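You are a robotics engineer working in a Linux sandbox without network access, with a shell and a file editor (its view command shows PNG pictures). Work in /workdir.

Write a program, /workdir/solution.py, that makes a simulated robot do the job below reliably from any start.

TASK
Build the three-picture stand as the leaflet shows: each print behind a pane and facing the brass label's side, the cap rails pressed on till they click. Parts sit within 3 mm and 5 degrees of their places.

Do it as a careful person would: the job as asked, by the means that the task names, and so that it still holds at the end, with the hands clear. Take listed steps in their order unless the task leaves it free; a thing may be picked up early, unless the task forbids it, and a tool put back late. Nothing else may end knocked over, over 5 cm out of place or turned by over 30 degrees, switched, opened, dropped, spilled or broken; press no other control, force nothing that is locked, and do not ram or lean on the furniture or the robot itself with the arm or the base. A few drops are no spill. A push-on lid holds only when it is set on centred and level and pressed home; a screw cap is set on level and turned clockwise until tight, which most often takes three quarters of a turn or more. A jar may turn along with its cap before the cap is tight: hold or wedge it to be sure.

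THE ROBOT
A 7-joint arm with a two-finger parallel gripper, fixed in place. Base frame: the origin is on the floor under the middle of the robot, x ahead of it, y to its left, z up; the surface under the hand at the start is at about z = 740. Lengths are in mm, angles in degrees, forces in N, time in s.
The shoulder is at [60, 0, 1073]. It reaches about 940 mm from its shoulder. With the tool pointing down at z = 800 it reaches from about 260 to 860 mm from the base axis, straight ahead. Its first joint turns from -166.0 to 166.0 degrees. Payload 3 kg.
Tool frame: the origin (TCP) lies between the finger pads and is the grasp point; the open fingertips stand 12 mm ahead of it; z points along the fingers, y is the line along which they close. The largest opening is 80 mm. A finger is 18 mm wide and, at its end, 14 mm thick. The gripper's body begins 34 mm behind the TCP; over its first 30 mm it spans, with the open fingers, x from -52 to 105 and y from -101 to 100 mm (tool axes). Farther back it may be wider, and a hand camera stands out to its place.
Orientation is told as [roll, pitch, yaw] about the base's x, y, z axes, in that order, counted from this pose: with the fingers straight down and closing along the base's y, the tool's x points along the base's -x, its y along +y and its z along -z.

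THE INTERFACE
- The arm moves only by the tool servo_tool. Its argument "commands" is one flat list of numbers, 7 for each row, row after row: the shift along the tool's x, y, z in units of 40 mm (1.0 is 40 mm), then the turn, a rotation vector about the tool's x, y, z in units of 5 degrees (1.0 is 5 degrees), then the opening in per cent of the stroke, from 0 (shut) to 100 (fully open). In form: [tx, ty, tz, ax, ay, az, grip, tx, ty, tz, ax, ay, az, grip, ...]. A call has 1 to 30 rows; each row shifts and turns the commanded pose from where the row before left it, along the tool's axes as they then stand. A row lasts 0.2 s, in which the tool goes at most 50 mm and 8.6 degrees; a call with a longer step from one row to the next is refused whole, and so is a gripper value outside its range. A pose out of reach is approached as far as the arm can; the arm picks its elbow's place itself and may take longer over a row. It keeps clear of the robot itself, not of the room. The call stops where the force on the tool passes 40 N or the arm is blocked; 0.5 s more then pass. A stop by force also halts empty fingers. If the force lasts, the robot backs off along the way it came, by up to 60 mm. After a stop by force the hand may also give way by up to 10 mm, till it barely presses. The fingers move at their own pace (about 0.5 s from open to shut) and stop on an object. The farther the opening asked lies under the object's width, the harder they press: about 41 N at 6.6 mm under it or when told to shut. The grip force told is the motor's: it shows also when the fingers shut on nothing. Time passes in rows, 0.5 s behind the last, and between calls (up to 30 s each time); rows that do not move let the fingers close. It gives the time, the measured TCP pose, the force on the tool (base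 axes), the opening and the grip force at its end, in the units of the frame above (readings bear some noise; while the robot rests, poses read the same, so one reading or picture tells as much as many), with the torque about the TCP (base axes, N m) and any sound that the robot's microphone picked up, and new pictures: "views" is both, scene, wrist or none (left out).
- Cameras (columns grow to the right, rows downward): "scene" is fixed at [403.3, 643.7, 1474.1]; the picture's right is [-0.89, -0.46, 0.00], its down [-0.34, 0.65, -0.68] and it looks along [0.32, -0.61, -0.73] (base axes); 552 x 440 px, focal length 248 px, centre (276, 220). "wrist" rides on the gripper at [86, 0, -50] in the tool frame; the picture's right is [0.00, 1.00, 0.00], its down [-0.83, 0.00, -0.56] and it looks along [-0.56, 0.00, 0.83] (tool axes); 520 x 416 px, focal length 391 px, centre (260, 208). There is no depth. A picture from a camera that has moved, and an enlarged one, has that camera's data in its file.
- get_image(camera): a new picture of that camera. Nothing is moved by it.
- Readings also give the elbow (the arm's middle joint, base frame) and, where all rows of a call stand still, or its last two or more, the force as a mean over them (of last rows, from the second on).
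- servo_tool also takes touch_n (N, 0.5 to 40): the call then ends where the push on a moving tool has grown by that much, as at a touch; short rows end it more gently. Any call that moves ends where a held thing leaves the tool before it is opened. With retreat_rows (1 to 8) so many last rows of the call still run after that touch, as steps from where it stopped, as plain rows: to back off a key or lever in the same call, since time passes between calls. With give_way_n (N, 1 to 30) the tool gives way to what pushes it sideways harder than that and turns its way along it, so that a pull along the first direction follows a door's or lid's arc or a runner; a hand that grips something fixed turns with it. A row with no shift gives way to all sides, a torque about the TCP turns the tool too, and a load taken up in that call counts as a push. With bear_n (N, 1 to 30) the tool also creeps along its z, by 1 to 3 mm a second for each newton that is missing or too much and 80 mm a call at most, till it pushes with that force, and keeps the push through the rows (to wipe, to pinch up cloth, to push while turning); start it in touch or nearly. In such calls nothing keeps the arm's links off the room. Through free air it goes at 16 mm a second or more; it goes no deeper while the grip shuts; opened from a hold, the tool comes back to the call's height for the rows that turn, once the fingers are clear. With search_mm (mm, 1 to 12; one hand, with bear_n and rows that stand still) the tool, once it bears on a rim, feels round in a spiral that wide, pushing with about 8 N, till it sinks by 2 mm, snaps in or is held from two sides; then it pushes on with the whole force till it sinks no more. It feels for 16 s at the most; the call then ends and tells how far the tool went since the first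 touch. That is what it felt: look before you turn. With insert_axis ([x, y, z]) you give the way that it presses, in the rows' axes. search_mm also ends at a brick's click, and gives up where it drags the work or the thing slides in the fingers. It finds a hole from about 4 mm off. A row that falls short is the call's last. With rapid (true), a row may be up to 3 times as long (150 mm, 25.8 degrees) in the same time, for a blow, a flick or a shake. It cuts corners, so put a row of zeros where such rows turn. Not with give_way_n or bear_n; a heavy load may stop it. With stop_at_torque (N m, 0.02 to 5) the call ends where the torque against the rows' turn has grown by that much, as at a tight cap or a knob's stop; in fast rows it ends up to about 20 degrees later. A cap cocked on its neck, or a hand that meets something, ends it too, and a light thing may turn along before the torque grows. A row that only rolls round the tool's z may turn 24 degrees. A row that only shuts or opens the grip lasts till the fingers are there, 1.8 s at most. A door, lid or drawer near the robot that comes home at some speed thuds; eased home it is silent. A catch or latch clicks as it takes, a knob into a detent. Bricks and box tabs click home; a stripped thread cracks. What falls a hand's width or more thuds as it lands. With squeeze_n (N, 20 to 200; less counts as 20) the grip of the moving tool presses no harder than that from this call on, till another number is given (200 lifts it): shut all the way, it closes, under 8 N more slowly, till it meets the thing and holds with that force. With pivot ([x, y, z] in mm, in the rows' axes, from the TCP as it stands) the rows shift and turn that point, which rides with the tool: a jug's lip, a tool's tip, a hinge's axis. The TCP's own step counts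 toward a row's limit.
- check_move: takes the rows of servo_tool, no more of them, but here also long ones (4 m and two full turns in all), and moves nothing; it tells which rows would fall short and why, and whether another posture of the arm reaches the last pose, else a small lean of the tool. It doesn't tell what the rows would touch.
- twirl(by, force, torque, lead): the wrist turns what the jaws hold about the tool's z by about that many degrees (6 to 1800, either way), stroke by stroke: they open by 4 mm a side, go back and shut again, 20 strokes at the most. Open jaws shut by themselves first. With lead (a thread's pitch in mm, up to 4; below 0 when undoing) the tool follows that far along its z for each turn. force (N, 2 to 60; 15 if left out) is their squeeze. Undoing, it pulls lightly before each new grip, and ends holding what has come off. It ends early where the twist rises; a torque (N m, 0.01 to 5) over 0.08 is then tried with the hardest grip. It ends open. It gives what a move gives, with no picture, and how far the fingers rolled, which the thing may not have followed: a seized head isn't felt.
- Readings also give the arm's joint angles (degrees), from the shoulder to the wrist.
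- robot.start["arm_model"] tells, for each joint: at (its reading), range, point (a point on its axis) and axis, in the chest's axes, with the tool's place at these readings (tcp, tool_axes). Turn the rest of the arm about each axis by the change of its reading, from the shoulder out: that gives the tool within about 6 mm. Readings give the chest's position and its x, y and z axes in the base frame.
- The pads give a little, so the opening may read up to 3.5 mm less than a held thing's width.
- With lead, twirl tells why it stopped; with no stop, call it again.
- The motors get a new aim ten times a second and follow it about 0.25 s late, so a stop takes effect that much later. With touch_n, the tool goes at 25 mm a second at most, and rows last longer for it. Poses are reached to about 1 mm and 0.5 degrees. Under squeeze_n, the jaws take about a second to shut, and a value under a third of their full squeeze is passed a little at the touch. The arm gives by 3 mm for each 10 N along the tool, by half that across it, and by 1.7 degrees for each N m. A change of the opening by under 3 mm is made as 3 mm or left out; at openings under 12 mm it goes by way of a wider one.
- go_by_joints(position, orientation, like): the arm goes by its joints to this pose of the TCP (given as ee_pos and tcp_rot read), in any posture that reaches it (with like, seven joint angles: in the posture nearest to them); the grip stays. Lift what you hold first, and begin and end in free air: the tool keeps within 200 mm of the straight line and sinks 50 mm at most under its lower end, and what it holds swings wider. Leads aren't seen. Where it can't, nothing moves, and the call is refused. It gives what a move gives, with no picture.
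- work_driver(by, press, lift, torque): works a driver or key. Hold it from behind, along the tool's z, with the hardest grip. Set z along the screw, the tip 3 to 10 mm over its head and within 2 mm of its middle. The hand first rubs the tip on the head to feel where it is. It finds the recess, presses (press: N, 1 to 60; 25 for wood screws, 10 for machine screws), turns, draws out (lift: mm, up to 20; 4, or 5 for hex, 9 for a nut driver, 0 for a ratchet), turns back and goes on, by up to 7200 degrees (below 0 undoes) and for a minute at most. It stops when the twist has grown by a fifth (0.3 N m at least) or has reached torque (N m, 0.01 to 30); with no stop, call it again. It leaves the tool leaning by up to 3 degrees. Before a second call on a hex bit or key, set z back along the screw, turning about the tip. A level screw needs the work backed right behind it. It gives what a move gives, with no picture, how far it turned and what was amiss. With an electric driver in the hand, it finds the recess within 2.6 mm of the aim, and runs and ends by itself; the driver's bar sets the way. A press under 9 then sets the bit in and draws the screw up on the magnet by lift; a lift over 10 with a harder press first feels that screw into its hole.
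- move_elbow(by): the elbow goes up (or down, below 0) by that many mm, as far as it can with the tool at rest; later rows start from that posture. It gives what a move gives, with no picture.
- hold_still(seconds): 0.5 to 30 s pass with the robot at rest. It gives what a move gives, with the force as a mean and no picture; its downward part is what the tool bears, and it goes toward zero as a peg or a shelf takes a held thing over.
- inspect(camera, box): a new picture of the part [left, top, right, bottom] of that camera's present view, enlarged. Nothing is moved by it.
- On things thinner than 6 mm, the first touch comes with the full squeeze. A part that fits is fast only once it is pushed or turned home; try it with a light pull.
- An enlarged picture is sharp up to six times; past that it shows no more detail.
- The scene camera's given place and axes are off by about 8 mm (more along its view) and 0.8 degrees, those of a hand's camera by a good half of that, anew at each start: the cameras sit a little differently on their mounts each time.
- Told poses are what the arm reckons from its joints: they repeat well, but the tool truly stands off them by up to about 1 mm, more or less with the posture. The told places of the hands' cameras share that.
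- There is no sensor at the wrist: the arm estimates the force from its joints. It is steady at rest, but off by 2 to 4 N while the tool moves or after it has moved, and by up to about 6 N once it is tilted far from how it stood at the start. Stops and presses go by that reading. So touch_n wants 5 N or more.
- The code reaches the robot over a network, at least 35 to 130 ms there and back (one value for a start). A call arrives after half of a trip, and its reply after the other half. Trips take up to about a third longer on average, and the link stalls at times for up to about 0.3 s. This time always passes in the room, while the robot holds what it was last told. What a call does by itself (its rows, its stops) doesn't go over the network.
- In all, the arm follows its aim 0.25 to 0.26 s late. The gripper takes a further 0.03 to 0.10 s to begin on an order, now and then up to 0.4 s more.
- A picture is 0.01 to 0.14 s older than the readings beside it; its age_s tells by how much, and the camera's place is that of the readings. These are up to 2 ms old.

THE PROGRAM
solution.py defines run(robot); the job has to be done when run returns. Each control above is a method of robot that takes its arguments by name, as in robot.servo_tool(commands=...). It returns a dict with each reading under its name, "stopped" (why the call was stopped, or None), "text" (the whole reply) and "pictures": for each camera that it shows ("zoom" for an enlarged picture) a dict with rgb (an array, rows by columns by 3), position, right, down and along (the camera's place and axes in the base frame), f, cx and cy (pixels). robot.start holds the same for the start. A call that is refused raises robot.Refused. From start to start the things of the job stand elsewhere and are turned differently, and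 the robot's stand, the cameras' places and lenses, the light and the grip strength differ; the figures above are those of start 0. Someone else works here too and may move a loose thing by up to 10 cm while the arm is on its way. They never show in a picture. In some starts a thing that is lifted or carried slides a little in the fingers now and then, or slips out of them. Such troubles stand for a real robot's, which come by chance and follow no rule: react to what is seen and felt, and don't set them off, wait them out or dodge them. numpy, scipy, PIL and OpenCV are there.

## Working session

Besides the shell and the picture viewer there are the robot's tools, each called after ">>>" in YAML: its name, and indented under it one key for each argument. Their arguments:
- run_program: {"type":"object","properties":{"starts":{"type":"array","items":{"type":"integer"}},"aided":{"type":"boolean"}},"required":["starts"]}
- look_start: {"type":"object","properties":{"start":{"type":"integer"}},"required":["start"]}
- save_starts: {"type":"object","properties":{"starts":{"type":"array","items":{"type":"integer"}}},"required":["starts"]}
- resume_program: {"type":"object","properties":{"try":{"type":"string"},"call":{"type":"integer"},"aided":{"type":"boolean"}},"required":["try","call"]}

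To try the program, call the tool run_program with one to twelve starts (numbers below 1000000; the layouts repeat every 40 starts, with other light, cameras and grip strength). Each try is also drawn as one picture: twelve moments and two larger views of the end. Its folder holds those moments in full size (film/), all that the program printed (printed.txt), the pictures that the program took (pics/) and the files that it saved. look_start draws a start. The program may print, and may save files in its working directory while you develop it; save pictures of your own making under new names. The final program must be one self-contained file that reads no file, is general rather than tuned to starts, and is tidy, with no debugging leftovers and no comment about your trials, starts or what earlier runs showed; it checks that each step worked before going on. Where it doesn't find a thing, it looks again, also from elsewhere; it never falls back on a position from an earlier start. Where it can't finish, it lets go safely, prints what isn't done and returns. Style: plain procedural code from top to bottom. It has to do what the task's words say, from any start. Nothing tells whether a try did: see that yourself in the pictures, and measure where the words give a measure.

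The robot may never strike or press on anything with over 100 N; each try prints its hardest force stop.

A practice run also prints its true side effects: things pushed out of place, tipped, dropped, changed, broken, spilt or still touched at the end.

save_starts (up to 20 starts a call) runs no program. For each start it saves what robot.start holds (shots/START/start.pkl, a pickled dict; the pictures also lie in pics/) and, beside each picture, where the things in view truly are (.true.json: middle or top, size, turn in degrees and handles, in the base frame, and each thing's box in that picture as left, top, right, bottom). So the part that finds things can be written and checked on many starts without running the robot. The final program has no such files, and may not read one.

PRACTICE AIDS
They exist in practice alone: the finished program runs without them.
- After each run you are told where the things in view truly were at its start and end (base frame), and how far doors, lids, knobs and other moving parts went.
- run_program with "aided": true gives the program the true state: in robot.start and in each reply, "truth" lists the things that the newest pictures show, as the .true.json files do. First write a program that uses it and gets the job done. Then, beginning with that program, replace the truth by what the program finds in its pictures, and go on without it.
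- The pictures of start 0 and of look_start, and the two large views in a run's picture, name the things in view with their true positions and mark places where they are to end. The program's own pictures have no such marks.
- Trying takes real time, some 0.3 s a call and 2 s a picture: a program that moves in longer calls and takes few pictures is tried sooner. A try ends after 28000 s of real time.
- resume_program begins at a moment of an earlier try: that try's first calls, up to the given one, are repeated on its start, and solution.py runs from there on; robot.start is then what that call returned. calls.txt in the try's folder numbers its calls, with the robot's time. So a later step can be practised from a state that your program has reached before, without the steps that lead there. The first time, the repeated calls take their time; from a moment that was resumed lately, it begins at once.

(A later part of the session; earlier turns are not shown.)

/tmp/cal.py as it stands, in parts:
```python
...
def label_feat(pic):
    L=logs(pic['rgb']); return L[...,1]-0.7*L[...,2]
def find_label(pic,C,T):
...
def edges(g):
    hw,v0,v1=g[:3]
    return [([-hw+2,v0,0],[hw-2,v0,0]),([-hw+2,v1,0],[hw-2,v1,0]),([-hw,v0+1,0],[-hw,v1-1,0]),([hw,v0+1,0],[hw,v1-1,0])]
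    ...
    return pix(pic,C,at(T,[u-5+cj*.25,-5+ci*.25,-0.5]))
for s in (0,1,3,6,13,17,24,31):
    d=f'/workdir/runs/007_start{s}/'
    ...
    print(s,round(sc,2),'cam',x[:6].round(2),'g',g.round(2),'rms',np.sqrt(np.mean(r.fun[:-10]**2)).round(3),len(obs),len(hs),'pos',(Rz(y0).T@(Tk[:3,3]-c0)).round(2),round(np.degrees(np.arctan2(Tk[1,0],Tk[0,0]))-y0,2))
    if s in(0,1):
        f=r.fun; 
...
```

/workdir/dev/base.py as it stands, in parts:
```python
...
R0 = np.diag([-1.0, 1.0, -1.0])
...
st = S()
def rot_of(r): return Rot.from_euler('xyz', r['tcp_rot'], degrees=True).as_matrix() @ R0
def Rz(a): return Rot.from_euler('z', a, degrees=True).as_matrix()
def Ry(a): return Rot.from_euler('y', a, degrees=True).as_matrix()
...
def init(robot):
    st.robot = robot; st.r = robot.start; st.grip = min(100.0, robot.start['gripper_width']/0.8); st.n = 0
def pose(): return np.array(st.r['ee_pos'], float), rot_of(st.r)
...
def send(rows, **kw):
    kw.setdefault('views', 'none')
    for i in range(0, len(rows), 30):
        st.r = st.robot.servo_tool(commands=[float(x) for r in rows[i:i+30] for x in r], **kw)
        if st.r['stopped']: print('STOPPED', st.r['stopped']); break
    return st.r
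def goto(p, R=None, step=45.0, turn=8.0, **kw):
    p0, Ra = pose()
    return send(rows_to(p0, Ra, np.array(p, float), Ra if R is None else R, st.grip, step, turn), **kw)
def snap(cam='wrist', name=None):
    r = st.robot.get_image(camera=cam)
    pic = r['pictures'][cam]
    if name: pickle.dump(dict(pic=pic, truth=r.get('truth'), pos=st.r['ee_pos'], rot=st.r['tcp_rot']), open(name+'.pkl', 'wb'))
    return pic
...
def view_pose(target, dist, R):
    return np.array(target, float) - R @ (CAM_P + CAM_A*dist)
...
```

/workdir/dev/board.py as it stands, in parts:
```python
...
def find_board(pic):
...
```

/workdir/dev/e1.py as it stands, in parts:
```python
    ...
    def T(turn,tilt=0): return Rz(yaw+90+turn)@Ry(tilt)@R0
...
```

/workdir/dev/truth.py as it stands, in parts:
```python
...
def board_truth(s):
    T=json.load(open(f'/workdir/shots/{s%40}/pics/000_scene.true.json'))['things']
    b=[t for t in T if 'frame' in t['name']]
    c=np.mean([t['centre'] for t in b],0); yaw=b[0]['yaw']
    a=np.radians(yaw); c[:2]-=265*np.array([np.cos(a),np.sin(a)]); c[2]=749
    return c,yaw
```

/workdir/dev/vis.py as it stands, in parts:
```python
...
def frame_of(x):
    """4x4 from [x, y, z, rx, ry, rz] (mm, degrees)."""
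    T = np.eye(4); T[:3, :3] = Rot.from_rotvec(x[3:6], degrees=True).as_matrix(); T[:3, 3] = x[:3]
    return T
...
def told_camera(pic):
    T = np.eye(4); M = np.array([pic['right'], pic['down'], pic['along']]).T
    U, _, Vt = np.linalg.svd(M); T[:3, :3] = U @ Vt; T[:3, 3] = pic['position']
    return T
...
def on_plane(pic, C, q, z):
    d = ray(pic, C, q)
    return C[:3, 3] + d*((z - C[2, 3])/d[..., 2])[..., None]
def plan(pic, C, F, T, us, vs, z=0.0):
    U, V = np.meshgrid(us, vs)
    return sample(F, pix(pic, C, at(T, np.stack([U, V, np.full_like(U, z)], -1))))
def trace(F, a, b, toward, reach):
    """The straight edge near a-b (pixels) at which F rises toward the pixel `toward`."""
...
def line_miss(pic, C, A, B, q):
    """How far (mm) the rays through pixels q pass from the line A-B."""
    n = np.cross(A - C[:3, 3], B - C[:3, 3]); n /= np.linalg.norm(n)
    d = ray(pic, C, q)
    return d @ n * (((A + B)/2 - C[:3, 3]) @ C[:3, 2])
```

```bash
cd /workdir; python3 - <<'E'
s=open('/tmp/cal.py').read()
s+='''
    def und(p,q,y):
        c=np.array([p['cx']-.5,p['cy']-.5]); d=(q-c)/p['f']; r2=(d**2).sum(-1,keepdims=True)
        return c+p['f']*d*(1+y[10]+y[11]*r2)
    for name,m in (('none',[0,0]),('f',[1,0]),('k',[0,1]),('fk',[1,1])):
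        def res(y):
            y=y.copy(); y[10:12]*=m
            Tk=T@frame_of([*y[6:9],0,0,y[9]]); Cs=[told_camera(p)@frame_of(y[:6]) for p in pics]; E=edges([45+y[12],-35-y[12],-19+y[12]])
            o=[line_miss(pics[k],Cs[k],at(Tk,E[e][0]),at(Tk,E[e][1]),und(pics[k],q,y)) for k,e,q in obs]
            o+=[(on_plane(pics[k],Cs[k],und(pics[k],q,y),Tk[2,3]-1)-at(Tk,[u*170,0,0]))[:2] for k,u,q in hs]
            return np.concatenate(o+[y[:3]/3*.02,y[3:6]/.4*.02,y[10:]*.01])
        r=least_squares(res,np.r_[x,0,0,0],loss='soft_l1',f_scale=.3)
        print('      ',name,r.x[:6].round(2),r.x[10:].round(3),np.sqrt(np.mean(r.fun[:-9]**2)).round(3),(T@frame_of([*r.x[6:9],0,0,0]))[2,3].round(2))
'''
s=s.replace('if s in(0,1)','if 0')
open('/tmp/cal2.py','w').write(s)
E
python3 /tmp/cal2.py
```

```text
0 0.33 cam [-2.85 -0.7   6.88  0.17 -0.68  0.36] g [ 45.35 -35.21 -18.65 169.67] rms 0.227 39 9 pos [-0.17 52.87 31.19] -0.01
       none [-2.85 -0.56  6.98  0.21 -0.68  0.36] [8.905 0.    0.294] 0.213 780.22
       f [-2.84 -0.55  7.12  0.22 -0.69  0.36] [1.0000e-03 1.3187e+01 2.9200e-01] 0.213 780.22
       k [-2.86 -0.56  6.95  0.21 -0.68  0.36] [ 1.0087e+01 -1.0000e-03  2.9600e-01] 0.213 780.22
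       fk [-2.86 -0.54  7.14  0.22 -0.68  0.36] [ 0.001 -0.001  0.296] 0.213 780.22
1 0.38 cam [ 1.83  0.25  8.26 -0.   -0.17  0.16] g [ 45.34 -35.18 -18.42 169.76] rms 0.196 39 9 pos [ 0.57 53.4  30.88] -0.06
       none [ 1.83  0.39  8.4   0.05 -0.17  0.18] [0.    0.    0.343] 0.194 779.83
       f [ 1.82  0.35  7.68  0.04 -0.17  0.18] [-0.003  0.27   0.355] 0.192 779.84
       k [ 1.83  0.39  8.33  0.05 -0.17  0.18] [ 9.071e+00 -1.000e-03  3.490e-01] 0.194 779.83
       fk [ 1.82  0.34  7.61  0.04 -0.17  0.18] [-0.003  0.002  0.347] 0.192 779.85
3 0.47 cam [ 0.16 -2.25  1.18  0.24  0.07  0.21] g [ 45.53 -35.22 -18.25 169.84] rms 0.386 38 9 pos [-1.76 55.72 30.7 ] 0.14
       none [ 0.14 -2.07  1.45  0.3   0.07  0.23] [-0.993  0.     0.483] 0.365 779.65
       f [ 0.09 -2.11  0.43  0.28  0.08  0.21] [-0.004  0.061  0.496] 0.361 779.67
       k [ 0.15 -2.07  1.55  0.3   0.07  0.22] [5.004e+00 2.000e-03 4.780e-01] 0.364 779.64
       fk [ 0.13 -2.21 -0.27  0.26  0.07  0.17] [-0.009  0.012  0.472] 0.353 779.67
6 0.47 cam [-0.7  -4.7  -8.37 -0.47 -0.32 -0.24] g [ 45.42 -35.46 -18.61 169.89] rms 0.238 39 9 pos [ 1.21 53.71 30.69] -0.11
       none [-0.75 -4.41 -8.18 -0.41 -0.31 -0.24] [0.    0.    0.398] 0.24 779.77
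       f [-0.75 -4.41 -8.16 -0.41 -0.31 -0.24] [ 0.    -0.     0.397] 0.24 779.77
       k [-0.74 -4.41 -8.28 -0.41 -0.31 -0.24] [ 9.437e+00 -2.000e-03  4.040e-01] 0.24 779.77
       fk [-0.73 -4.39 -8.1  -0.4  -0.31 -0.24] [ 0.001 -0.003  0.405] 0.239 779.77
13 0.43 cam [-2.06  2.49 -3.29 -0.16 -0.11  0.09] g [ 45.42 -35.29 -18.59 169.87] rms 0.23 39 8 pos [4.000e-02 5.327e+01 3.097e+01] -0.05
       none [-2.05  2.8  -3.19 -0.09 -0.12  0.09] [1.571 0.    0.362] 0.241 780.08
       f [-2.06  2.74 -4.14 -0.11 -0.12  0.08] [-0.003 -0.415  0.376] 0.238 780.1
       k [-2.05  2.8  -3.19 -0.09 -0.12  0.09] [47.043  0.     0.362] 0.241 780.08
       fk [-2.07  2.67 -4.6  -0.12 -0.12  0.06] [-0.007  0.01   0.351] 0.236 780.11
17 0.42 cam [  4.78  -1.62 -14.31  -0.47  -0.1    0.16] g [ 45.62 -35.47 -18.63 170.27] rms 0.443 39 9 pos [-0.1  53.59 31.24] 0.01
       none [  4.73  -1.27 -13.67  -0.39  -0.09   0.17] [-0.946 -0.     0.437] 0.459 780.38
       f [  4.74  -1.32 -14.94  -0.41  -0.1    0.16] [-0.004  0.     0.456] 0.456 780.4
       k [  4.75  -1.26 -14.06  -0.39  -0.1    0.17] [-3.396 -0.007  0.466] 0.466 780.38
       fk [  4.74  -1.31 -14.78  -0.41  -0.1    0.17] [-0.003 -0.003  0.463] 0.459 780.4
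24 0.42 cam [ 2.56  0.71  4.44 -0.05  0.27 -0.24] g [ 45.35 -35.34 -18.62 169.94] rms 0.307 38 9 pos [ 0.67 55.41 31.72] 0.05
       none [ 2.5   1.    4.61  0.04  0.28 -0.21] [0.    0.    0.337] 0.319 780.71
       f [ 2.48  0.96  4.32  0.03  0.28 -0.21] [-1.000e-03  2.631e+00  3.400e-01] 0.319 780.71
       k [ 2.54  0.99  4.14  0.03  0.27 -0.24] [ 1.518 -0.01   0.369] 0.311 780.74
       fk [ 2.57  1.07  4.66  0.05  0.26 -0.24] [ 0.002 -0.011  0.37 ] 0.31 780.73
31 0.25 cam [ 3.31 -2.63 -1.16 -0.14  0.23 -0.16] g [ 45.8  -35.73 -18.53 170.85] rms 0.345 37 9 pos [-1.43 55.29 30.62] 0.11
       none [ 3.24 -2.35  0.06 -0.07  0.25 -0.14] [0.    0.    0.547] 0.391 779.76
       f [ 3.21 -2.3   0.95 -0.06  0.26 -0.13] [0.003 0.    0.533] 0.394 779.75
       k [ 3.28 -2.33 -0.33 -0.07  0.24 -0.15] [-0.915 -0.007  0.576] 0.387 779.75
       fk [ 3.27 -2.19  1.1  -0.03  0.25 -0.14] [ 0.007 -0.013  0.576] 0.39 779.73
```

```bash
cd /workdir; cat > dev/e1.py <<'E'
def run(robot):
    init(robot)
    s,c,yaw=find_board(robot.start['pictures']['scene'])
    B=Rz(yaw); W=lambda u,v,z: c+B@[u,v,z-749]
    def T(turn,tilt=0): return Rz(yaw+90+turn)@Ry(tilt)@R0
    R=T(90); P=view_pose(W(0,40,780),200,R)
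    def err(): 
        p,Rr=pose(); return np.r_[R.T@(p-P),Rot.from_matrix(R.T@Rr).as_rotvec(degrees=True)].round(2)
    goto(P+[0,0,100],R); goto(P,R); print('first',err(),st.r['t'])
    snap('wrist','r0')
    for i in range(3):
        send([[0]*6+[100]]); print('still',err(),st.r['t'],st.r['wrist_force'])
    snap('wrist','r1')
    for i in range(5):
        goto(P,R); print('corr',err())
    snap('wrist','r2')
    for ax in range(3):
        for i in range(8):
            row=[0]*6+[100]; row[ax]=(0.25 if i<4 else -0.25)/40; send([row]); print('step',ax,err())
    k=3
    for d in ([30,0,0],[-30,0,0],[0,30,0],[0,-30,0]):
        goto(P+d,R); goto(P,R); print('from',d,err()); snap('wrist',f'r{k}'); k+=1
        goto(P,R); print('   corr',err())
        goto(P,R); print('   corr',err()); snap('wrist',f'r{k}'); k+=1
    goto(P+[0,0,100],R); goto(P,R); goto(P,R); goto(P,R); print('up',err())
    for i in range(8):
        send([[0,0,5/40,0,0,0,100]]); print('down',err(),st.r['wrist_force'])
E
cat dev/base.py dev/board.py dev/e1.py > solution.py
```

```text
(no output)
```

>>> run_program:
  starts: [17]
  aided: true

```text
start 17: the program ran to its end; ended at 52 s after 73 calls; force stops 0; side effects: none; picture: runs/008_start17/film.png
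truly, at the start (base frame, mm): grooved gilt frame middle [613.0, 288.0, 808.0], turned -45.0 degrees; red flower print middle [161.0, 586.0, 799.0], turned -45.0 degrees; acrylic pane middle [161.0, 741.0, 799.0], turned -45.0 degrees; grooved gilt frame middle [535.0, 210.0, 808.0], turned -45.0 degrees; blue flower print middle [84.0, 508.0, 799.0], turned -45.0 degrees; acrylic pane middle [84.0, 664.0, 799.0], turned -45.0 degrees; grooved gilt frame middle [457.0, 132.0, 808.0], turned -45.0 degrees; yellow flower print middle [239.0, 664.0, 799.0], turned -45.0 degrees; acrylic pane middle [6.0, 586.0, 799.0], turned -45.0 degrees; brass pillar middle [670.0, 189.0, 810.0], turned -45.0 degrees; brass pillar middle [599.0, 118.0, 810.0], turned -45.0 degrees; cap rail middle [196.0, 422.0, 756.0], turned -41.0 degrees; cap rail middle [274.0, 339.0, 756.0], turned 56.0 degrees; cap rail middle [373.0, 245.0, 756.0], turned -43.0 degrees
truly, at the end (base frame, mm): grooved gilt frame middle [613.0, 288.0, 808.0], turned -45.0 degrees; red flower print middle [161.0, 586.0, 799.0], turned -45.0 degrees; acrylic pane middle [161.0, 741.0, 799.0], turned -45.0 degrees; blue flower print middle [84.0, 508.0, 799.0], turned -45.0 degrees; acrylic pane middle [84.0, 664.0, 799.0], turned -45.0 degrees; yellow flower print middle [239.0, 664.0, 799.0], turned -45.0 degrees; acrylic pane middle [6.0, 586.0, 799.0], turned -45.0 degrees; brass pillar middle [670.0, 189.0, 810.0], turned -45.0 degrees; brass pillar middle [599.0, 118.0, 810.0], turned -45.0 degrees; cap rail middle [196.0, 422.0, 756.0], turned -41.0 degrees; cap rail middle [274.0, 339.0, 756.0], turned 56.0 degrees; walnut plinth middle [387.0, 436.0, 764.0], turned -45.0 degrees; mantel job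 board middle [348.0, 397.0, 754.0], turned -45.0 degrees; leaflet middle [627.0, 636.0, 873.0], turned -59.0 degrees
0.1  -0.1   0.  ] 7.7 [0.0, 1.9, 0.0]
still [-0.18 -0.34  0.8   0.1  -0.1   0.  ] 8.4 [0.0, 2.0, 0.1]
corr [ 0.66  0.37 -0.6   0.1  -0.1   0.  ]
corr [-0.25 -0.13 -0.4  -0.1   0.4   0.  ]
corr [-0.25 -0.13  0.6   0.1  -0.1   0.  ]
corr [-0.11  0.01 -0.6   0.1  -0.1   0.  ]
corr [-0.04 -0.2   0.5   0.   -0.1   0.  ]
step 0 [ 0.74  0.02  0.8   0.1  -0.1   0.  ]
step 0 [ 0.74  0.02  0.8   0.1  -0.1   0.  ]
step 0 [ 0.74  0.02  0.8   0.1  -0.1   0.  ]
step 0 [ 0.74  0.02  0.8   0.1  -0.1   0.  ]
step 0 [ 0.74  0.02  0.8   0.1  -0.1   0.  ]
step 0 [ 0.74  0.02  0.8   0.1  -0.1   0.  ]
step 0 [ 0.74  0.02  0.8   0.1  -0.1   0.  ]
step 0 [ 0.74  0.02  0.8   0.1  -0.1   0.  ]
step 1 [ 0.74  0.02  0.8   0.1  -0.1   0.  ]
step 1 [ 0.74  0.02  0.8   0.1  -0.1   0.  ]
step 1 [ 0.66  1.08  0.3   0.1  -0.1   0.  ]
step 1 [ 0.73  1.01  0.3   0.1  -0.1   0.  ]
step 1 [ 0.8   1.08  0.3   0.1  -0.1   0.  ]
step 1 [ 0.73  1.01  0.3   0.1  -0.1   0.  ]
step 1 [ 0.8   0.38  0.5   0.   -0.1   0.  ]
step 1 [ 0.59  0.44  0.3   0.1  -0.1   0.  ]
step 2 [ 0.59  0.44  0.3   0.1  -0.1   0.  ]
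step 2 [ 0.52  0.51  0.4   0.1  -0.1   0.  ]
step 2 [ 0.59  0.44  0.3   0.1  -0.1   0.  ]
step 2 [ 0.59  0.59  1.4   0.1  -0.1   0.  ]
step 2 [ 0.59  0.59  1.3   0.1  -0.1   0.  ]
step 2 [ 0.59  0.59  1.3   0.1  -0.1   0.  ]
step 2 [ 0.52  0.51  0.4   0.1  -0.1   0.  ]
step 2 [ 0.52  0.51  0.5   0.1  -0.1   0.  ]
from [30, 0, 0] [ 0.1   0.23  0.1   0.3  -0.    0.  ]
   corr [ 0.03  0.16  0.5   0.2  -0.1   0.  ]
   corr [-0.04  0.09 -0.7  -0.2  -0.2  -0.  ]
from [-30, 0, 0] [ 0.03 -0.13  1.1  -0.4  -0.3  -0.  ]
   corr [ 0.46 -0.12 -0.3   0.2  -0.1   0.1 ]
   corr [-0.88 -0.49 -0.3   0.2  -0.1   0.1 ]
from [0, 30, 0] [ 0.31  0.16  0.3   0.2  -0.1  -0.5 ]
   corr [ 0.31 -0.12  0.3   0.2  -0.1   0.1 ]
   corr [ 0.24  0.09 -0.9  -0.5   0.2   0.1 ]
from [0, -30, 0] [-0.67 -0.56  0.3  -0.5   0.2   0.2 ]
   corr [ 0.24 -0.05  0.    0.3  -0.1  -0.4 ]
   corr [ 0.24  0.09  0.1   0.2  -0.1   0.1 ]
up [ 0.39 -0.33 -0.5  -0.1   0.1   0.  ]
down [ 0.1 -0.2  5.  -0.1  0.1  0. ] [-1.4, 0.3, 0.3]
down [ 0.46 -0.4   9.8  -0.1   0.1   0.1 ] [-0.5, 0.3, 0.7]
down [ 0.18 -0.41 15.2  -0.1   0.1   0.1 ] [-1.1, 1.2, 0.6]
down [ 0.03 -0.27 19.4  -0.1   0.1   0.  ] [-0.9, 1.9, 0.0]
down [-0.04 -0.48 24.5  -0.1   0.1   0.  ] [-1.4, 1.7, 1.3]
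down [-0.18 -0.76 29.9  -0.1   0.1   0.  ] [-2.2, 0.4, 1.5]
down [ 0.88 -0.26 35.   -0.1   0.1   0.1 ] [-1.8, -0.2, 0.3]
down [ 0.32 -0.55 40.1  -0.1   0.1   0.1 ] [-1.8, -0.6, 0.3]
```

```bash
cd /workdir; head -4 runs/008_start17/printed.txt; cat > /tmp/rep.py <<'E'
s=open('/tmp/cal.py').read(); exec(s[:s.index('for s in (0,1')])
X=frame_of([4.73,-1.27,-13.67,-0.39,-0.09,0.17]); c0,yaw=board_truth(17)
T=frame_of([*(c0+Rz(yaw)@[0,55,31]),0,0,yaw])
for k in range(11):
    D=pickle.load(open(f'runs/008_start17/r{k}.pkl','rb')); p=D['pic']; C=told_camera(p)@X; F=label_feat(p); obs=[]
    Tl=find_label(p,C,T)[1]
    for A,B in edges([45.4,-35.4,-18.6]):
        r=trace(F,pix(p,C,at(Tl,A)),pix(p,C,at(Tl,B)),pix(p,C,at(Tl,[0,-26,0])),4); obs.append((A,B,r[0]))
    f=lambda y: np.concatenate([line_miss(p,C,at(T@frame_of([y[0],y[1],0,0,0,y[2]]),A),at(T@frame_of([y[0],y[1],0,0,0,y[2]]),B),q) for A,B,q in obs])
    r=least_squares(f,np.zeros(3))
    Tt=np.eye(4); Tt[:3,:3]=rot_of({'tcp_rot':D['rot']}); Tt[:3,3]=D['pos']; M=np.linalg.inv(Tt)@told_camera(p)
    print(k,r.x.round(2),r.fun.std().round(2),p['age_s'],M[:3,3].round(2),Rot.from_matrix(M[:3,:3]).as_euler('zyx',degrees=True).round(2))
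E
python3 /tmp/rep.py
```

```text
first [-0.39 -0.55  0.7   0.1  -0.1   0.  ] 6.2
still [-0.18 -0.34  0.9   0.1  -0.1   0.  ] 6.9 [-0.2, 1.9, 0.1]
still [-0.18 -0.34  0.8   0.1  -0.1   0.  ] 7.7 [0.0, 1.9, 0.0]
still [-0.18 -0.34  0.8   0.1  -0.1   0.  ] 8.4 [0.0, 2.0, 0.1]
0 [ 0.15 -1.4   0.01] 0.32 0.045 [ 84.62   1.5  -48.95] [ 89.95 -34.1   -0.1 ]
1 [ 0.1  -1.35 -0.06] 0.18 0.016 [ 84.61   1.64 -49.15] [ 8.997e+01 -3.411e+01 -8.000e-02]
2 [ 0.18 -1.38 -0.06] 0.18 0.035 [ 84.55   1.52 -48.75] [ 89.98 -34.11   0.  ]
3 [-0.26 -1.34 -0.03] 0.18 0.014 [ 83.92   1.4  -48.61] [ 8.992e+01 -3.417e+01 -6.000e-02]
4 [-0.53 -1.75 -0.06] 0.3 0.045 [ 84.32   1.54 -48.59] [ 89.96 -34.2   -0.14]
5 [-0.08 -1.24 -0.07] 0.16 0.019 [ 84.66   1.44 -49.14] [ 9.001e+01 -3.414e+01  2.000e-02]
6 [ 0.08 -1.16 -0.05] 0.19 0.017 [ 84.69   1.2  -48.85] [ 89.91 -34.13  -0.11]
7 [ 0.09 -1.06 -0.13] 0.17 0.047 [ 84.47   1.16 -49.25] [ 9.001e+01 -3.417e+01  2.000e-02]
8 [-0.19 -1.2  -0.08] 0.17 0.045 [ 84.1    1.08 -48.9 ] [ 8.988e+01 -3.414e+01 -7.000e-02]
9 [-0.23 -1.13 -0.03] 0.2 0.042 [ 84.24   0.94 -48.6 ] [ 89.85 -34.11  -0.14]
10 [-0.27 -1.4  -0.05] 0.18 0.04 [ 84.33   1.41 -48.65] [ 8.994e+01 -3.418e+01 -1.000e-02]
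```

```bash
cd /workdir; sed -i "s/pos=st.r\['ee_pos'\], rot=st.r\['tcp_rot'\])/pos=r['ee_pos'], rot=r['tcp_rot'], pos0=st.r['ee_pos'], q=r['joint angles'])/" dev/base.py; cat > dev/e1.py <<'E'
def run(robot):
    init(robot)
    s,c,yaw=find_board(robot.start['pictures']['scene'])
    B=Rz(yaw); W=lambda u,v,z: c+B@[u,v,z-749]
    def T(turn,tilt=0): return Rz(yaw+90+turn)@Ry(tilt)@R0
    R=T(90); P=view_pose(W(0,40,780),200,R)
    goto(P+[0,0,100],R); goto(P,R)
    rng=np.random.default_rng(0)
    for k in range(10):
        d=rng.normal(size=3)*8
        goto(P+d,R)
        snap('wrist',f'r{2*k}')
        send([[0]*6+[100]]*3)
        snap('wrist',f'r{2*k+1}')
    print(st.robot.get_image(camera='wrist').keys())
E
cat dev/base.py dev/board.py dev/e1.py > solution.py
```

```text
(no output)
```

>>> run_program:
  starts: [17]
  aided: true

```text
start 17: the program crashed; ended at 7 s after 4 calls; force stops 0; side effects: none; picture: runs/009_start17/film.png
truly, at the start (base frame, mm): grooved gilt frame middle [613.0, 288.0, 808.0], turned -45.0 degrees; red flower print middle [161.0, 586.0, 799.0], turned -45.0 degrees; acrylic pane middle [161.0, 741.0, 799.0], turned -45.0 degrees; grooved gilt frame middle [535.0, 210.0, 808.0], turned -45.0 degrees; blue flower print middle [84.0, 508.0, 799.0], turned -45.0 degrees; acrylic pane middle [84.0, 664.0, 799.0], turned -45.0 degrees; grooved gilt frame middle [457.0, 132.0, 808.0], turned -45.0 degrees; yellow flower print middle [239.0, 664.0, 799.0], turned -45.0 degrees; acrylic pane middle [6.0, 586.0, 799.0], turned -45.0 degrees; brass pillar middle [670.0, 189.0, 810.0], turned -45.0 degrees; brass pillar middle [599.0, 118.0, 810.0], turned -45.0 degrees; cap rail middle [196.0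, 422.0, 756.0], turned -41.0 degrees; cap rail middle [274.0, 339.0, 756.0], turned 56.0 degrees; cap rail middle [373.0, 245.0, 756.0], turned -43.0 degrees
truly, at the end (base frame, mm): grooved gilt frame middle [613.0, 288.0, 808.0], turned -45.0 degrees; red flower print middle [161.0, 586.0, 799.0], turned -45.0 degrees; acrylic pane middle [161.0, 741.0, 799.0], turned -45.0 degrees; blue flower print middle [84.0, 508.0, 799.0], turned -45.0 degrees; acrylic pane middle [84.0, 664.0, 799.0], turned -45.0 degrees; yellow flower print middle [239.0, 664.0, 799.0], turned -45.0 degrees; acrylic pane middle [6.0, 586.0, 799.0], turned -45.0 degrees; brass pillar middle [670.0, 189.0, 810.0], turned -45.0 degrees; cap rail middle [196.0, 422.0, 756.0], turned -41.0 degrees; cap rail middle [274.0, 339.0, 756.0], turned 56.0 degrees; cap rail middle [373.0, 245.0, 756.0], turned -43.0 degrees; walnut plinth middle [387.0, 436.0, 764.0], turned -45.0 degrees; mantel job board middle [348.0, 397.0, 754.0], turned -45.0 degrees; leaflet middle [627.0, 636.0, 873.0], turned -59.0 degrees
Traceback (most recent call last):
  File "solution.py", line 89, in run
    snap('wrist',f'r{2*k}')
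    ~~~~^^^^^^^^^^^^^^^^^^^
  File "solution.py", line 33, in snap
    if name: pickle.dump(dict(pic=pic, truth=r.get('truth'), pos=r['ee_pos'], rot=r['tcp_rot'], pos0=st.r['ee_pos'], q=r['joint angles']), open(name+'.pkl', 'wb'))
                                                                 ~^^^^^^^^^^
KeyError: 'ee_pos'
```

```bash
cd /workdir; sed -i 's/008_start17/009_start17/; s/range(11)/range(20)/; s/p\[.age_s.\],/p["age_s"],(np.array(D["pos"])-D["pos0"]).round(1),/' /tmp/rep.py; sed -i '1i import numpy as np; np.set_printoptions(suppress=True,linewidth=200)' /tmp/rep.py; python3 /tmp/rep.py
```

```text
Traceback (most recent call last):
  File "/tmp/rep.py", line 6, in <module>
    D=pickle.load(open(f'runs/009_start17/r{k}.pkl','rb')); p=D['pic']; C=told_camera(p)@X; F=label_feat(p); obs=[]
                  ~~~~^^^^^^^^^^^^^^^^^^^^^^^^^^^^^^^^^^^
FileNotFoundError: [Errno 2] No such file or directory: 'runs/009_start17/r0.pkl'
```

```bash
cd /workdir; sed -i "s/pos=r\['ee_pos'\], rot=r\['tcp_rot'\], pos0=st.r\['ee_pos'\], q=r\['joint angles'\])/pos=st.r['ee_pos'], rot=st.r['tcp_rot'])/" dev/base.py; python3 - <<'E'
s=open('/workdir/dev/e1.py').read()
s=s[:s.index('    for k in range(10)')]+'''    def keep(n): pickle.dump(dict(pic=st.r['pictures']['wrist'],pos=st.r['ee_pos'],pos0=st.r['ee_pos'],rot=st.r['tcp_rot']),open(n+'.pkl','wb'))
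    for k in range(10):
        d=rng.normal(size=3)*8
        goto(P+d,R,views='wrist'); keep(f'r{2*k}')
        send([[0]*6+[100]]*3,views='wrist'); keep(f'r{2*k+1}')
'''
open('/workdir/dev/e1.py','w').write(s)
E
cat dev/base.py dev/board.py dev/e1.py > solution.py
```

```text
(no output)
```

>>> run_program:
  starts: [17]
  aided: true

```text
start 17: the program ran to its end; ended at 25 s after 22 calls; force stops 0; side effects: none; picture: runs/010_start17/film.png
truly, at the start (base frame, mm): grooved gilt frame middle [613.0, 288.0, 808.0], turned -45.0 degrees; red flower print middle [161.0, 586.0, 799.0], turned -45.0 degrees; acrylic pane middle [161.0, 741.0, 799.0], turned -45.0 degrees; grooved gilt frame middle [535.0, 210.0, 808.0], turned -45.0 degrees; blue flower print middle [84.0, 508.0, 799.0], turned -45.0 degrees; acrylic pane middle [84.0, 664.0, 799.0], turned -45.0 degrees; grooved gilt frame middle [457.0, 132.0, 808.0], turned -45.0 degrees; yellow flower print middle [239.0, 664.0, 799.0], turned -45.0 degrees; acrylic pane middle [6.0, 586.0, 799.0], turned -45.0 degrees; brass pillar middle [670.0, 189.0, 810.0], turned -45.0 degrees; brass pillar middle [599.0, 118.0, 810.0], turned -45.0 degrees; cap rail middle [196.0, 422.0, 756.0], turned -41.0 degrees; cap rail middle [274.0, 339.0, 756.0], turned 56.0 degrees; cap rail middle [373.0, 245.0, 756.0], turned -43.0 degrees
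truly, at the end (base frame, mm): grooved gilt frame middle [613.0, 288.0, 808.0], turned -45.0 degrees; red flower print middle [161.0, 586.0, 799.0], turned -45.0 degrees; acrylic pane middle [161.0, 741.0, 799.0], turned -45.0 degrees; blue flower print middle [84.0, 508.0, 799.0], turned -45.0 degrees; acrylic pane middle [84.0, 664.0, 799.0], turned -45.0 degrees; yellow flower print middle [239.0, 664.0, 799.0], turned -45.0 degrees; acrylic pane middle [6.0, 586.0, 799.0], turned -45.0 degrees; brass pillar middle [670.0, 189.0, 810.0], turned -45.0 degrees; cap rail middle [196.0, 422.0, 756.0], turned -41.0 degrees; cap rail middle [274.0, 339.0, 756.0], turned 56.0 degrees; cap rail middle [373.0, 245.0, 756.0], turned -43.0 degrees; walnut plinth middle [387.0, 436.0, 764.0], turned -45.0 degrees; mantel job board middle [348.0, 397.0, 754.0], turned -45.0 degrees; leaflet middle [627.0, 636.0, 873.0], turned -59.0 degrees
```

```bash
cd /workdir; sed -i 's/009_start17/010_start17/; s/(np.array(D\["pos"\])-D\["pos0"\]).round(1)/D["pos"],D["rot"]/' /tmp/rep.py; python3 /tmp/rep.py
```

```text
0 [-0.4  -1.34 -0.1 ] 0.32 0.045 [387.0, 403.4, 899.7] [0.2, 0.2, 135.4] [ 84.38   1.25 -49.1 ] [ 89.93 -34.14  -0.04]
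1 [-0.21 -1.24 -0.04] 0.17 0.042 [387.1, 403.5, 900.1] [0.1, 0.2, 135.4] [ 84.38   1.17 -49.2 ] [ 89.93 -34.14  -0.11]
2 [ 0.12 -1.44 -0.08] 0.18 0.026 [387.4, 400.9, 898.9] [-0.5, -0.1, 135.9] [ 84.54   1.4  -49.16] [ 89.91 -34.14  -0.06]
3 [ 0.14 -1.51 -0.07] 0.18 0.043 [387.3, 401.0, 898.9] [-0.5, -0.1, 135.9] [ 84.68   1.4  -49.16] [ 89.92 -34.13  -0.08]
4 [-0.09 -1.38 -0.02] 0.2 0.017 [396.1, 413.1, 888.8] [0.1, -0.3, 135.4] [ 84.45   1.24 -49.04] [ 89.93 -34.11  -0.03]
5 [-0.17 -1.31 -0.09] 0.32 0.024 [396.2, 412.8, 889.1] [0.0, -0.3, 135.4] [ 84.45   1.16 -48.94] [ 89.93 -34.11  -0.02]
6 [-0.4  -1.61 -0.01] 0.17 0.041 [377.2, 401.5, 896.3] [0.0, 0.2, 135.4] [ 84.17   1.58 -48.81] [ 89.91 -34.11  -0.1 ]
7 [ 0.07 -1.32 -0.07] 0.16 0.025 [376.3, 401.1, 896.4] [0.1, 0.2, 135.4] [ 84.59   1.24 -48.7 ] [ 89.92 -34.14  -0.11]
8 [-0.01 -1.33 -0.06] 0.17 0.042 [367.8, 403.2, 885.7] [0.1, 0.2, 135.4] [ 84.45   1.38 -48.9 ] [ 89.98 -34.13  -0.07]
9 [-0.11 -1.35 -0.1 ] 0.17 0.026 [367.9, 403.2, 886.0] [0.1, 0.2, 135.4] [ 84.38   1.31 -48.9 ] [ 89.95 -34.15  -0.09]
10 [ 0.1  -1.15 -0.04] 0.19 0.043 [380.7, 401.9, 891.9] [0.0, -0.3, 135.4] [ 84.16   1.44 -49.04] [ 89.89 -34.14  -0.1 ]
11 [ 0.   -1.3  -0.04] 0.18 0.017 [380.7, 402.0, 892.0] [-0.1, -0.3, 135.4] [ 84.23   1.42 -49.14] [ 89.92 -34.11  -0.13]
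12 [-0.1  -1.49 -0.05] 0.17 0.034 [389.7, 413.5, 894.3] [0.2, 0.2, 135.9] [ 84.38   1.28 -49.2 ] [ 89.89 -34.13  -0.07]
13 [-0.24 -1.41 -0.09] 0.18 0.018 [389.7, 413.4, 894.4] [0.1, 0.2, 135.9] [ 84.38   1.34 -49.2 ] [ 89.91 -34.13  -0.05]
14 [-0.09 -1.53 -0.05] 0.21 0.035 [396.7, 400.1, 898.7] [0.1, 0.2, 135.4] [ 84.52   1.31 -48.9 ] [ 89.88 -34.18  -0.07]
15 [-0.09 -1.5  -0.1 ] 0.2 0.019 [396.8, 400.3, 898.6] [0.1, 0.2, 135.4] [ 84.52   1.31 -49.  ] [ 89.92 -34.14  -0.07]
16 [-0.12 -1.59 -0.07] 0.22 0.036 [393.3, 406.5, 889.7] [-0.1, -0.3, 135.4] [ 84.52   1.57 -49.15] [ 89.96 -34.1   -0.08]
17 [-0.03 -1.64 -0.04] 0.19 0.02 [393.3, 406.3, 889.5] [-0.1, -0.3, 135.4] [ 84.52   1.43 -49.05] [ 89.91 -34.12  -0.11]
18 [-0.16 -1.46 -0.06] 0.19 0.027 [379.1, 402.2, 897.3] [-0.1, -0.3, 135.4] [ 84.23   1.57 -48.94] [ 89.92 -34.1   -0.01]
19 [-0.17 -1.4  -0.05] 0.16 0.044 [379.4, 402.2, 897.2] [-0.1, -0.3, 135.4] [ 84.16   1.49 -48.94] [ 89.92 -34.11  -0.09]
```

```bash
cd /workdir; cat > dev/planview.py <<'E'
import numpy as np; np.set_printoptions(suppress=True,linewidth=200)
for f in 'base board vis truth'.split(): exec(open(f'/workdir/dev/{f}.py').read())
def gridview(p,C,T,ur,vr,z,ppm,tick=2,gain=1.6):
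    us=np.arange(ur[0],ur[1],1/ppm); vs=np.arange(vr[1],vr[0],-1/ppm)
    im=np.nan_to_num(plan(p,C,np.asarray(p['rgb'],np.float32),T,us,vs,z)); im=np.clip(im*gain,0,255).astype(np.uint8).copy()
    for u in np.arange(np.ceil(ur[0]),ur[1]):
        x=int(round((u-ur[0])*ppm)); cv2.line(im,(x,0),(x,12 if u%tick==0 else 6),(255,255,255),1)
        if u%tick==0: cv2.putText(im,f'{u:.0f}',(x-8,24),0,.35,(0,255,255),1)
    for v in np.arange(np.ceil(vr[0]),vr[1]):
        y=int(round((vr[1]-v)*ppm)); cv2.line(im,(0,y),(12 if v%tick==0 else 6,y),(255,255,255),1)
        if v%tick==0: cv2.putText(im,f'{v:.0f}',(14,y+4),0,.35,(0,255,255),1)
    return im
def save(ims,out,cols=2):
    h=max(i.shape[0] for i in ims); w=max(i.shape[1] for i in ims); M=np.zeros((h*((len(ims)+cols-1)//cols),w*cols,3),np.uint8)
    for k,i in enumerate(ims): M[k//cols*h:][:i.shape[0],k%cols*w:][:,:i.shape[1]]=i
    cv2.imwrite(out,M[...,::-1])
def load(f): return pickle.load(open(f,'rb'))['pic']
E
cat > /tmp/t.py <<'E'
exec(open('dev/planview.py').read())
X=frame_of([-2.85,-0.56,6.98,0.21,-0.68,0.36]); T=frame_of([682-1.9,85+.17,749,0,0,-90])
ims=[]
p=load('runs/006_start0/p_top_z1.pkl'); ims.append(gridview(p,told_camera(p)@X,T,(-66,-36),(-14,14),30,20))
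p=load('runs/006_start0/p_top2_z1.pkl'); ims.append(gridview(p,told_camera(p)@X,T,(-178,-146),(-14,14),30,20))
p=load('runs/005_start0/f_top_z1.pkl'); ims.append(gridview(p,told_camera(p)@X,T,(265-50,265-28),(-165-11,-165+11),110,26))
p=load('runs/005_start0/f_top_z2.pkl'); ims.append(gridview(p,told_camera(p)@X,T,(265+28,265+50),(-165-11,-165+11),110,26))
save(ims,'/tmp/m1.png')
# side elevation of the frame's front face
Ts=T@frame_of([265,-165-9,0,90,0,0])
ims=[]
p=load('runs/005_start0/f_front_z1.pkl'); ims.append(gridview(p,told_camera(p)@X,Ts,(-52,-26),(100,126),0,22))
p=load('runs/005_start0/f_front_z2.pkl'); ims.append(gridview(p,told_camera(p)@X,Ts,(15,52),(-5,30),0,16))
Ts=T@frame_of([375,-75,0,90,0,0])
p=load('runs/005_start0/pil1.pkl'); ims.append(gridview(p,told_camera(p)@X,Ts,(-15,15),(90,128),0,16))
p=load('runs/005_start0/pil2.pkl'); ims.append(gridview(p,told_camera(p)@X,Ts,(-18,18),(-5,33),0,16))
save(ims,'/tmp/m2.png')
E
python3 /tmp/t.py
```

```text
(no output)
```

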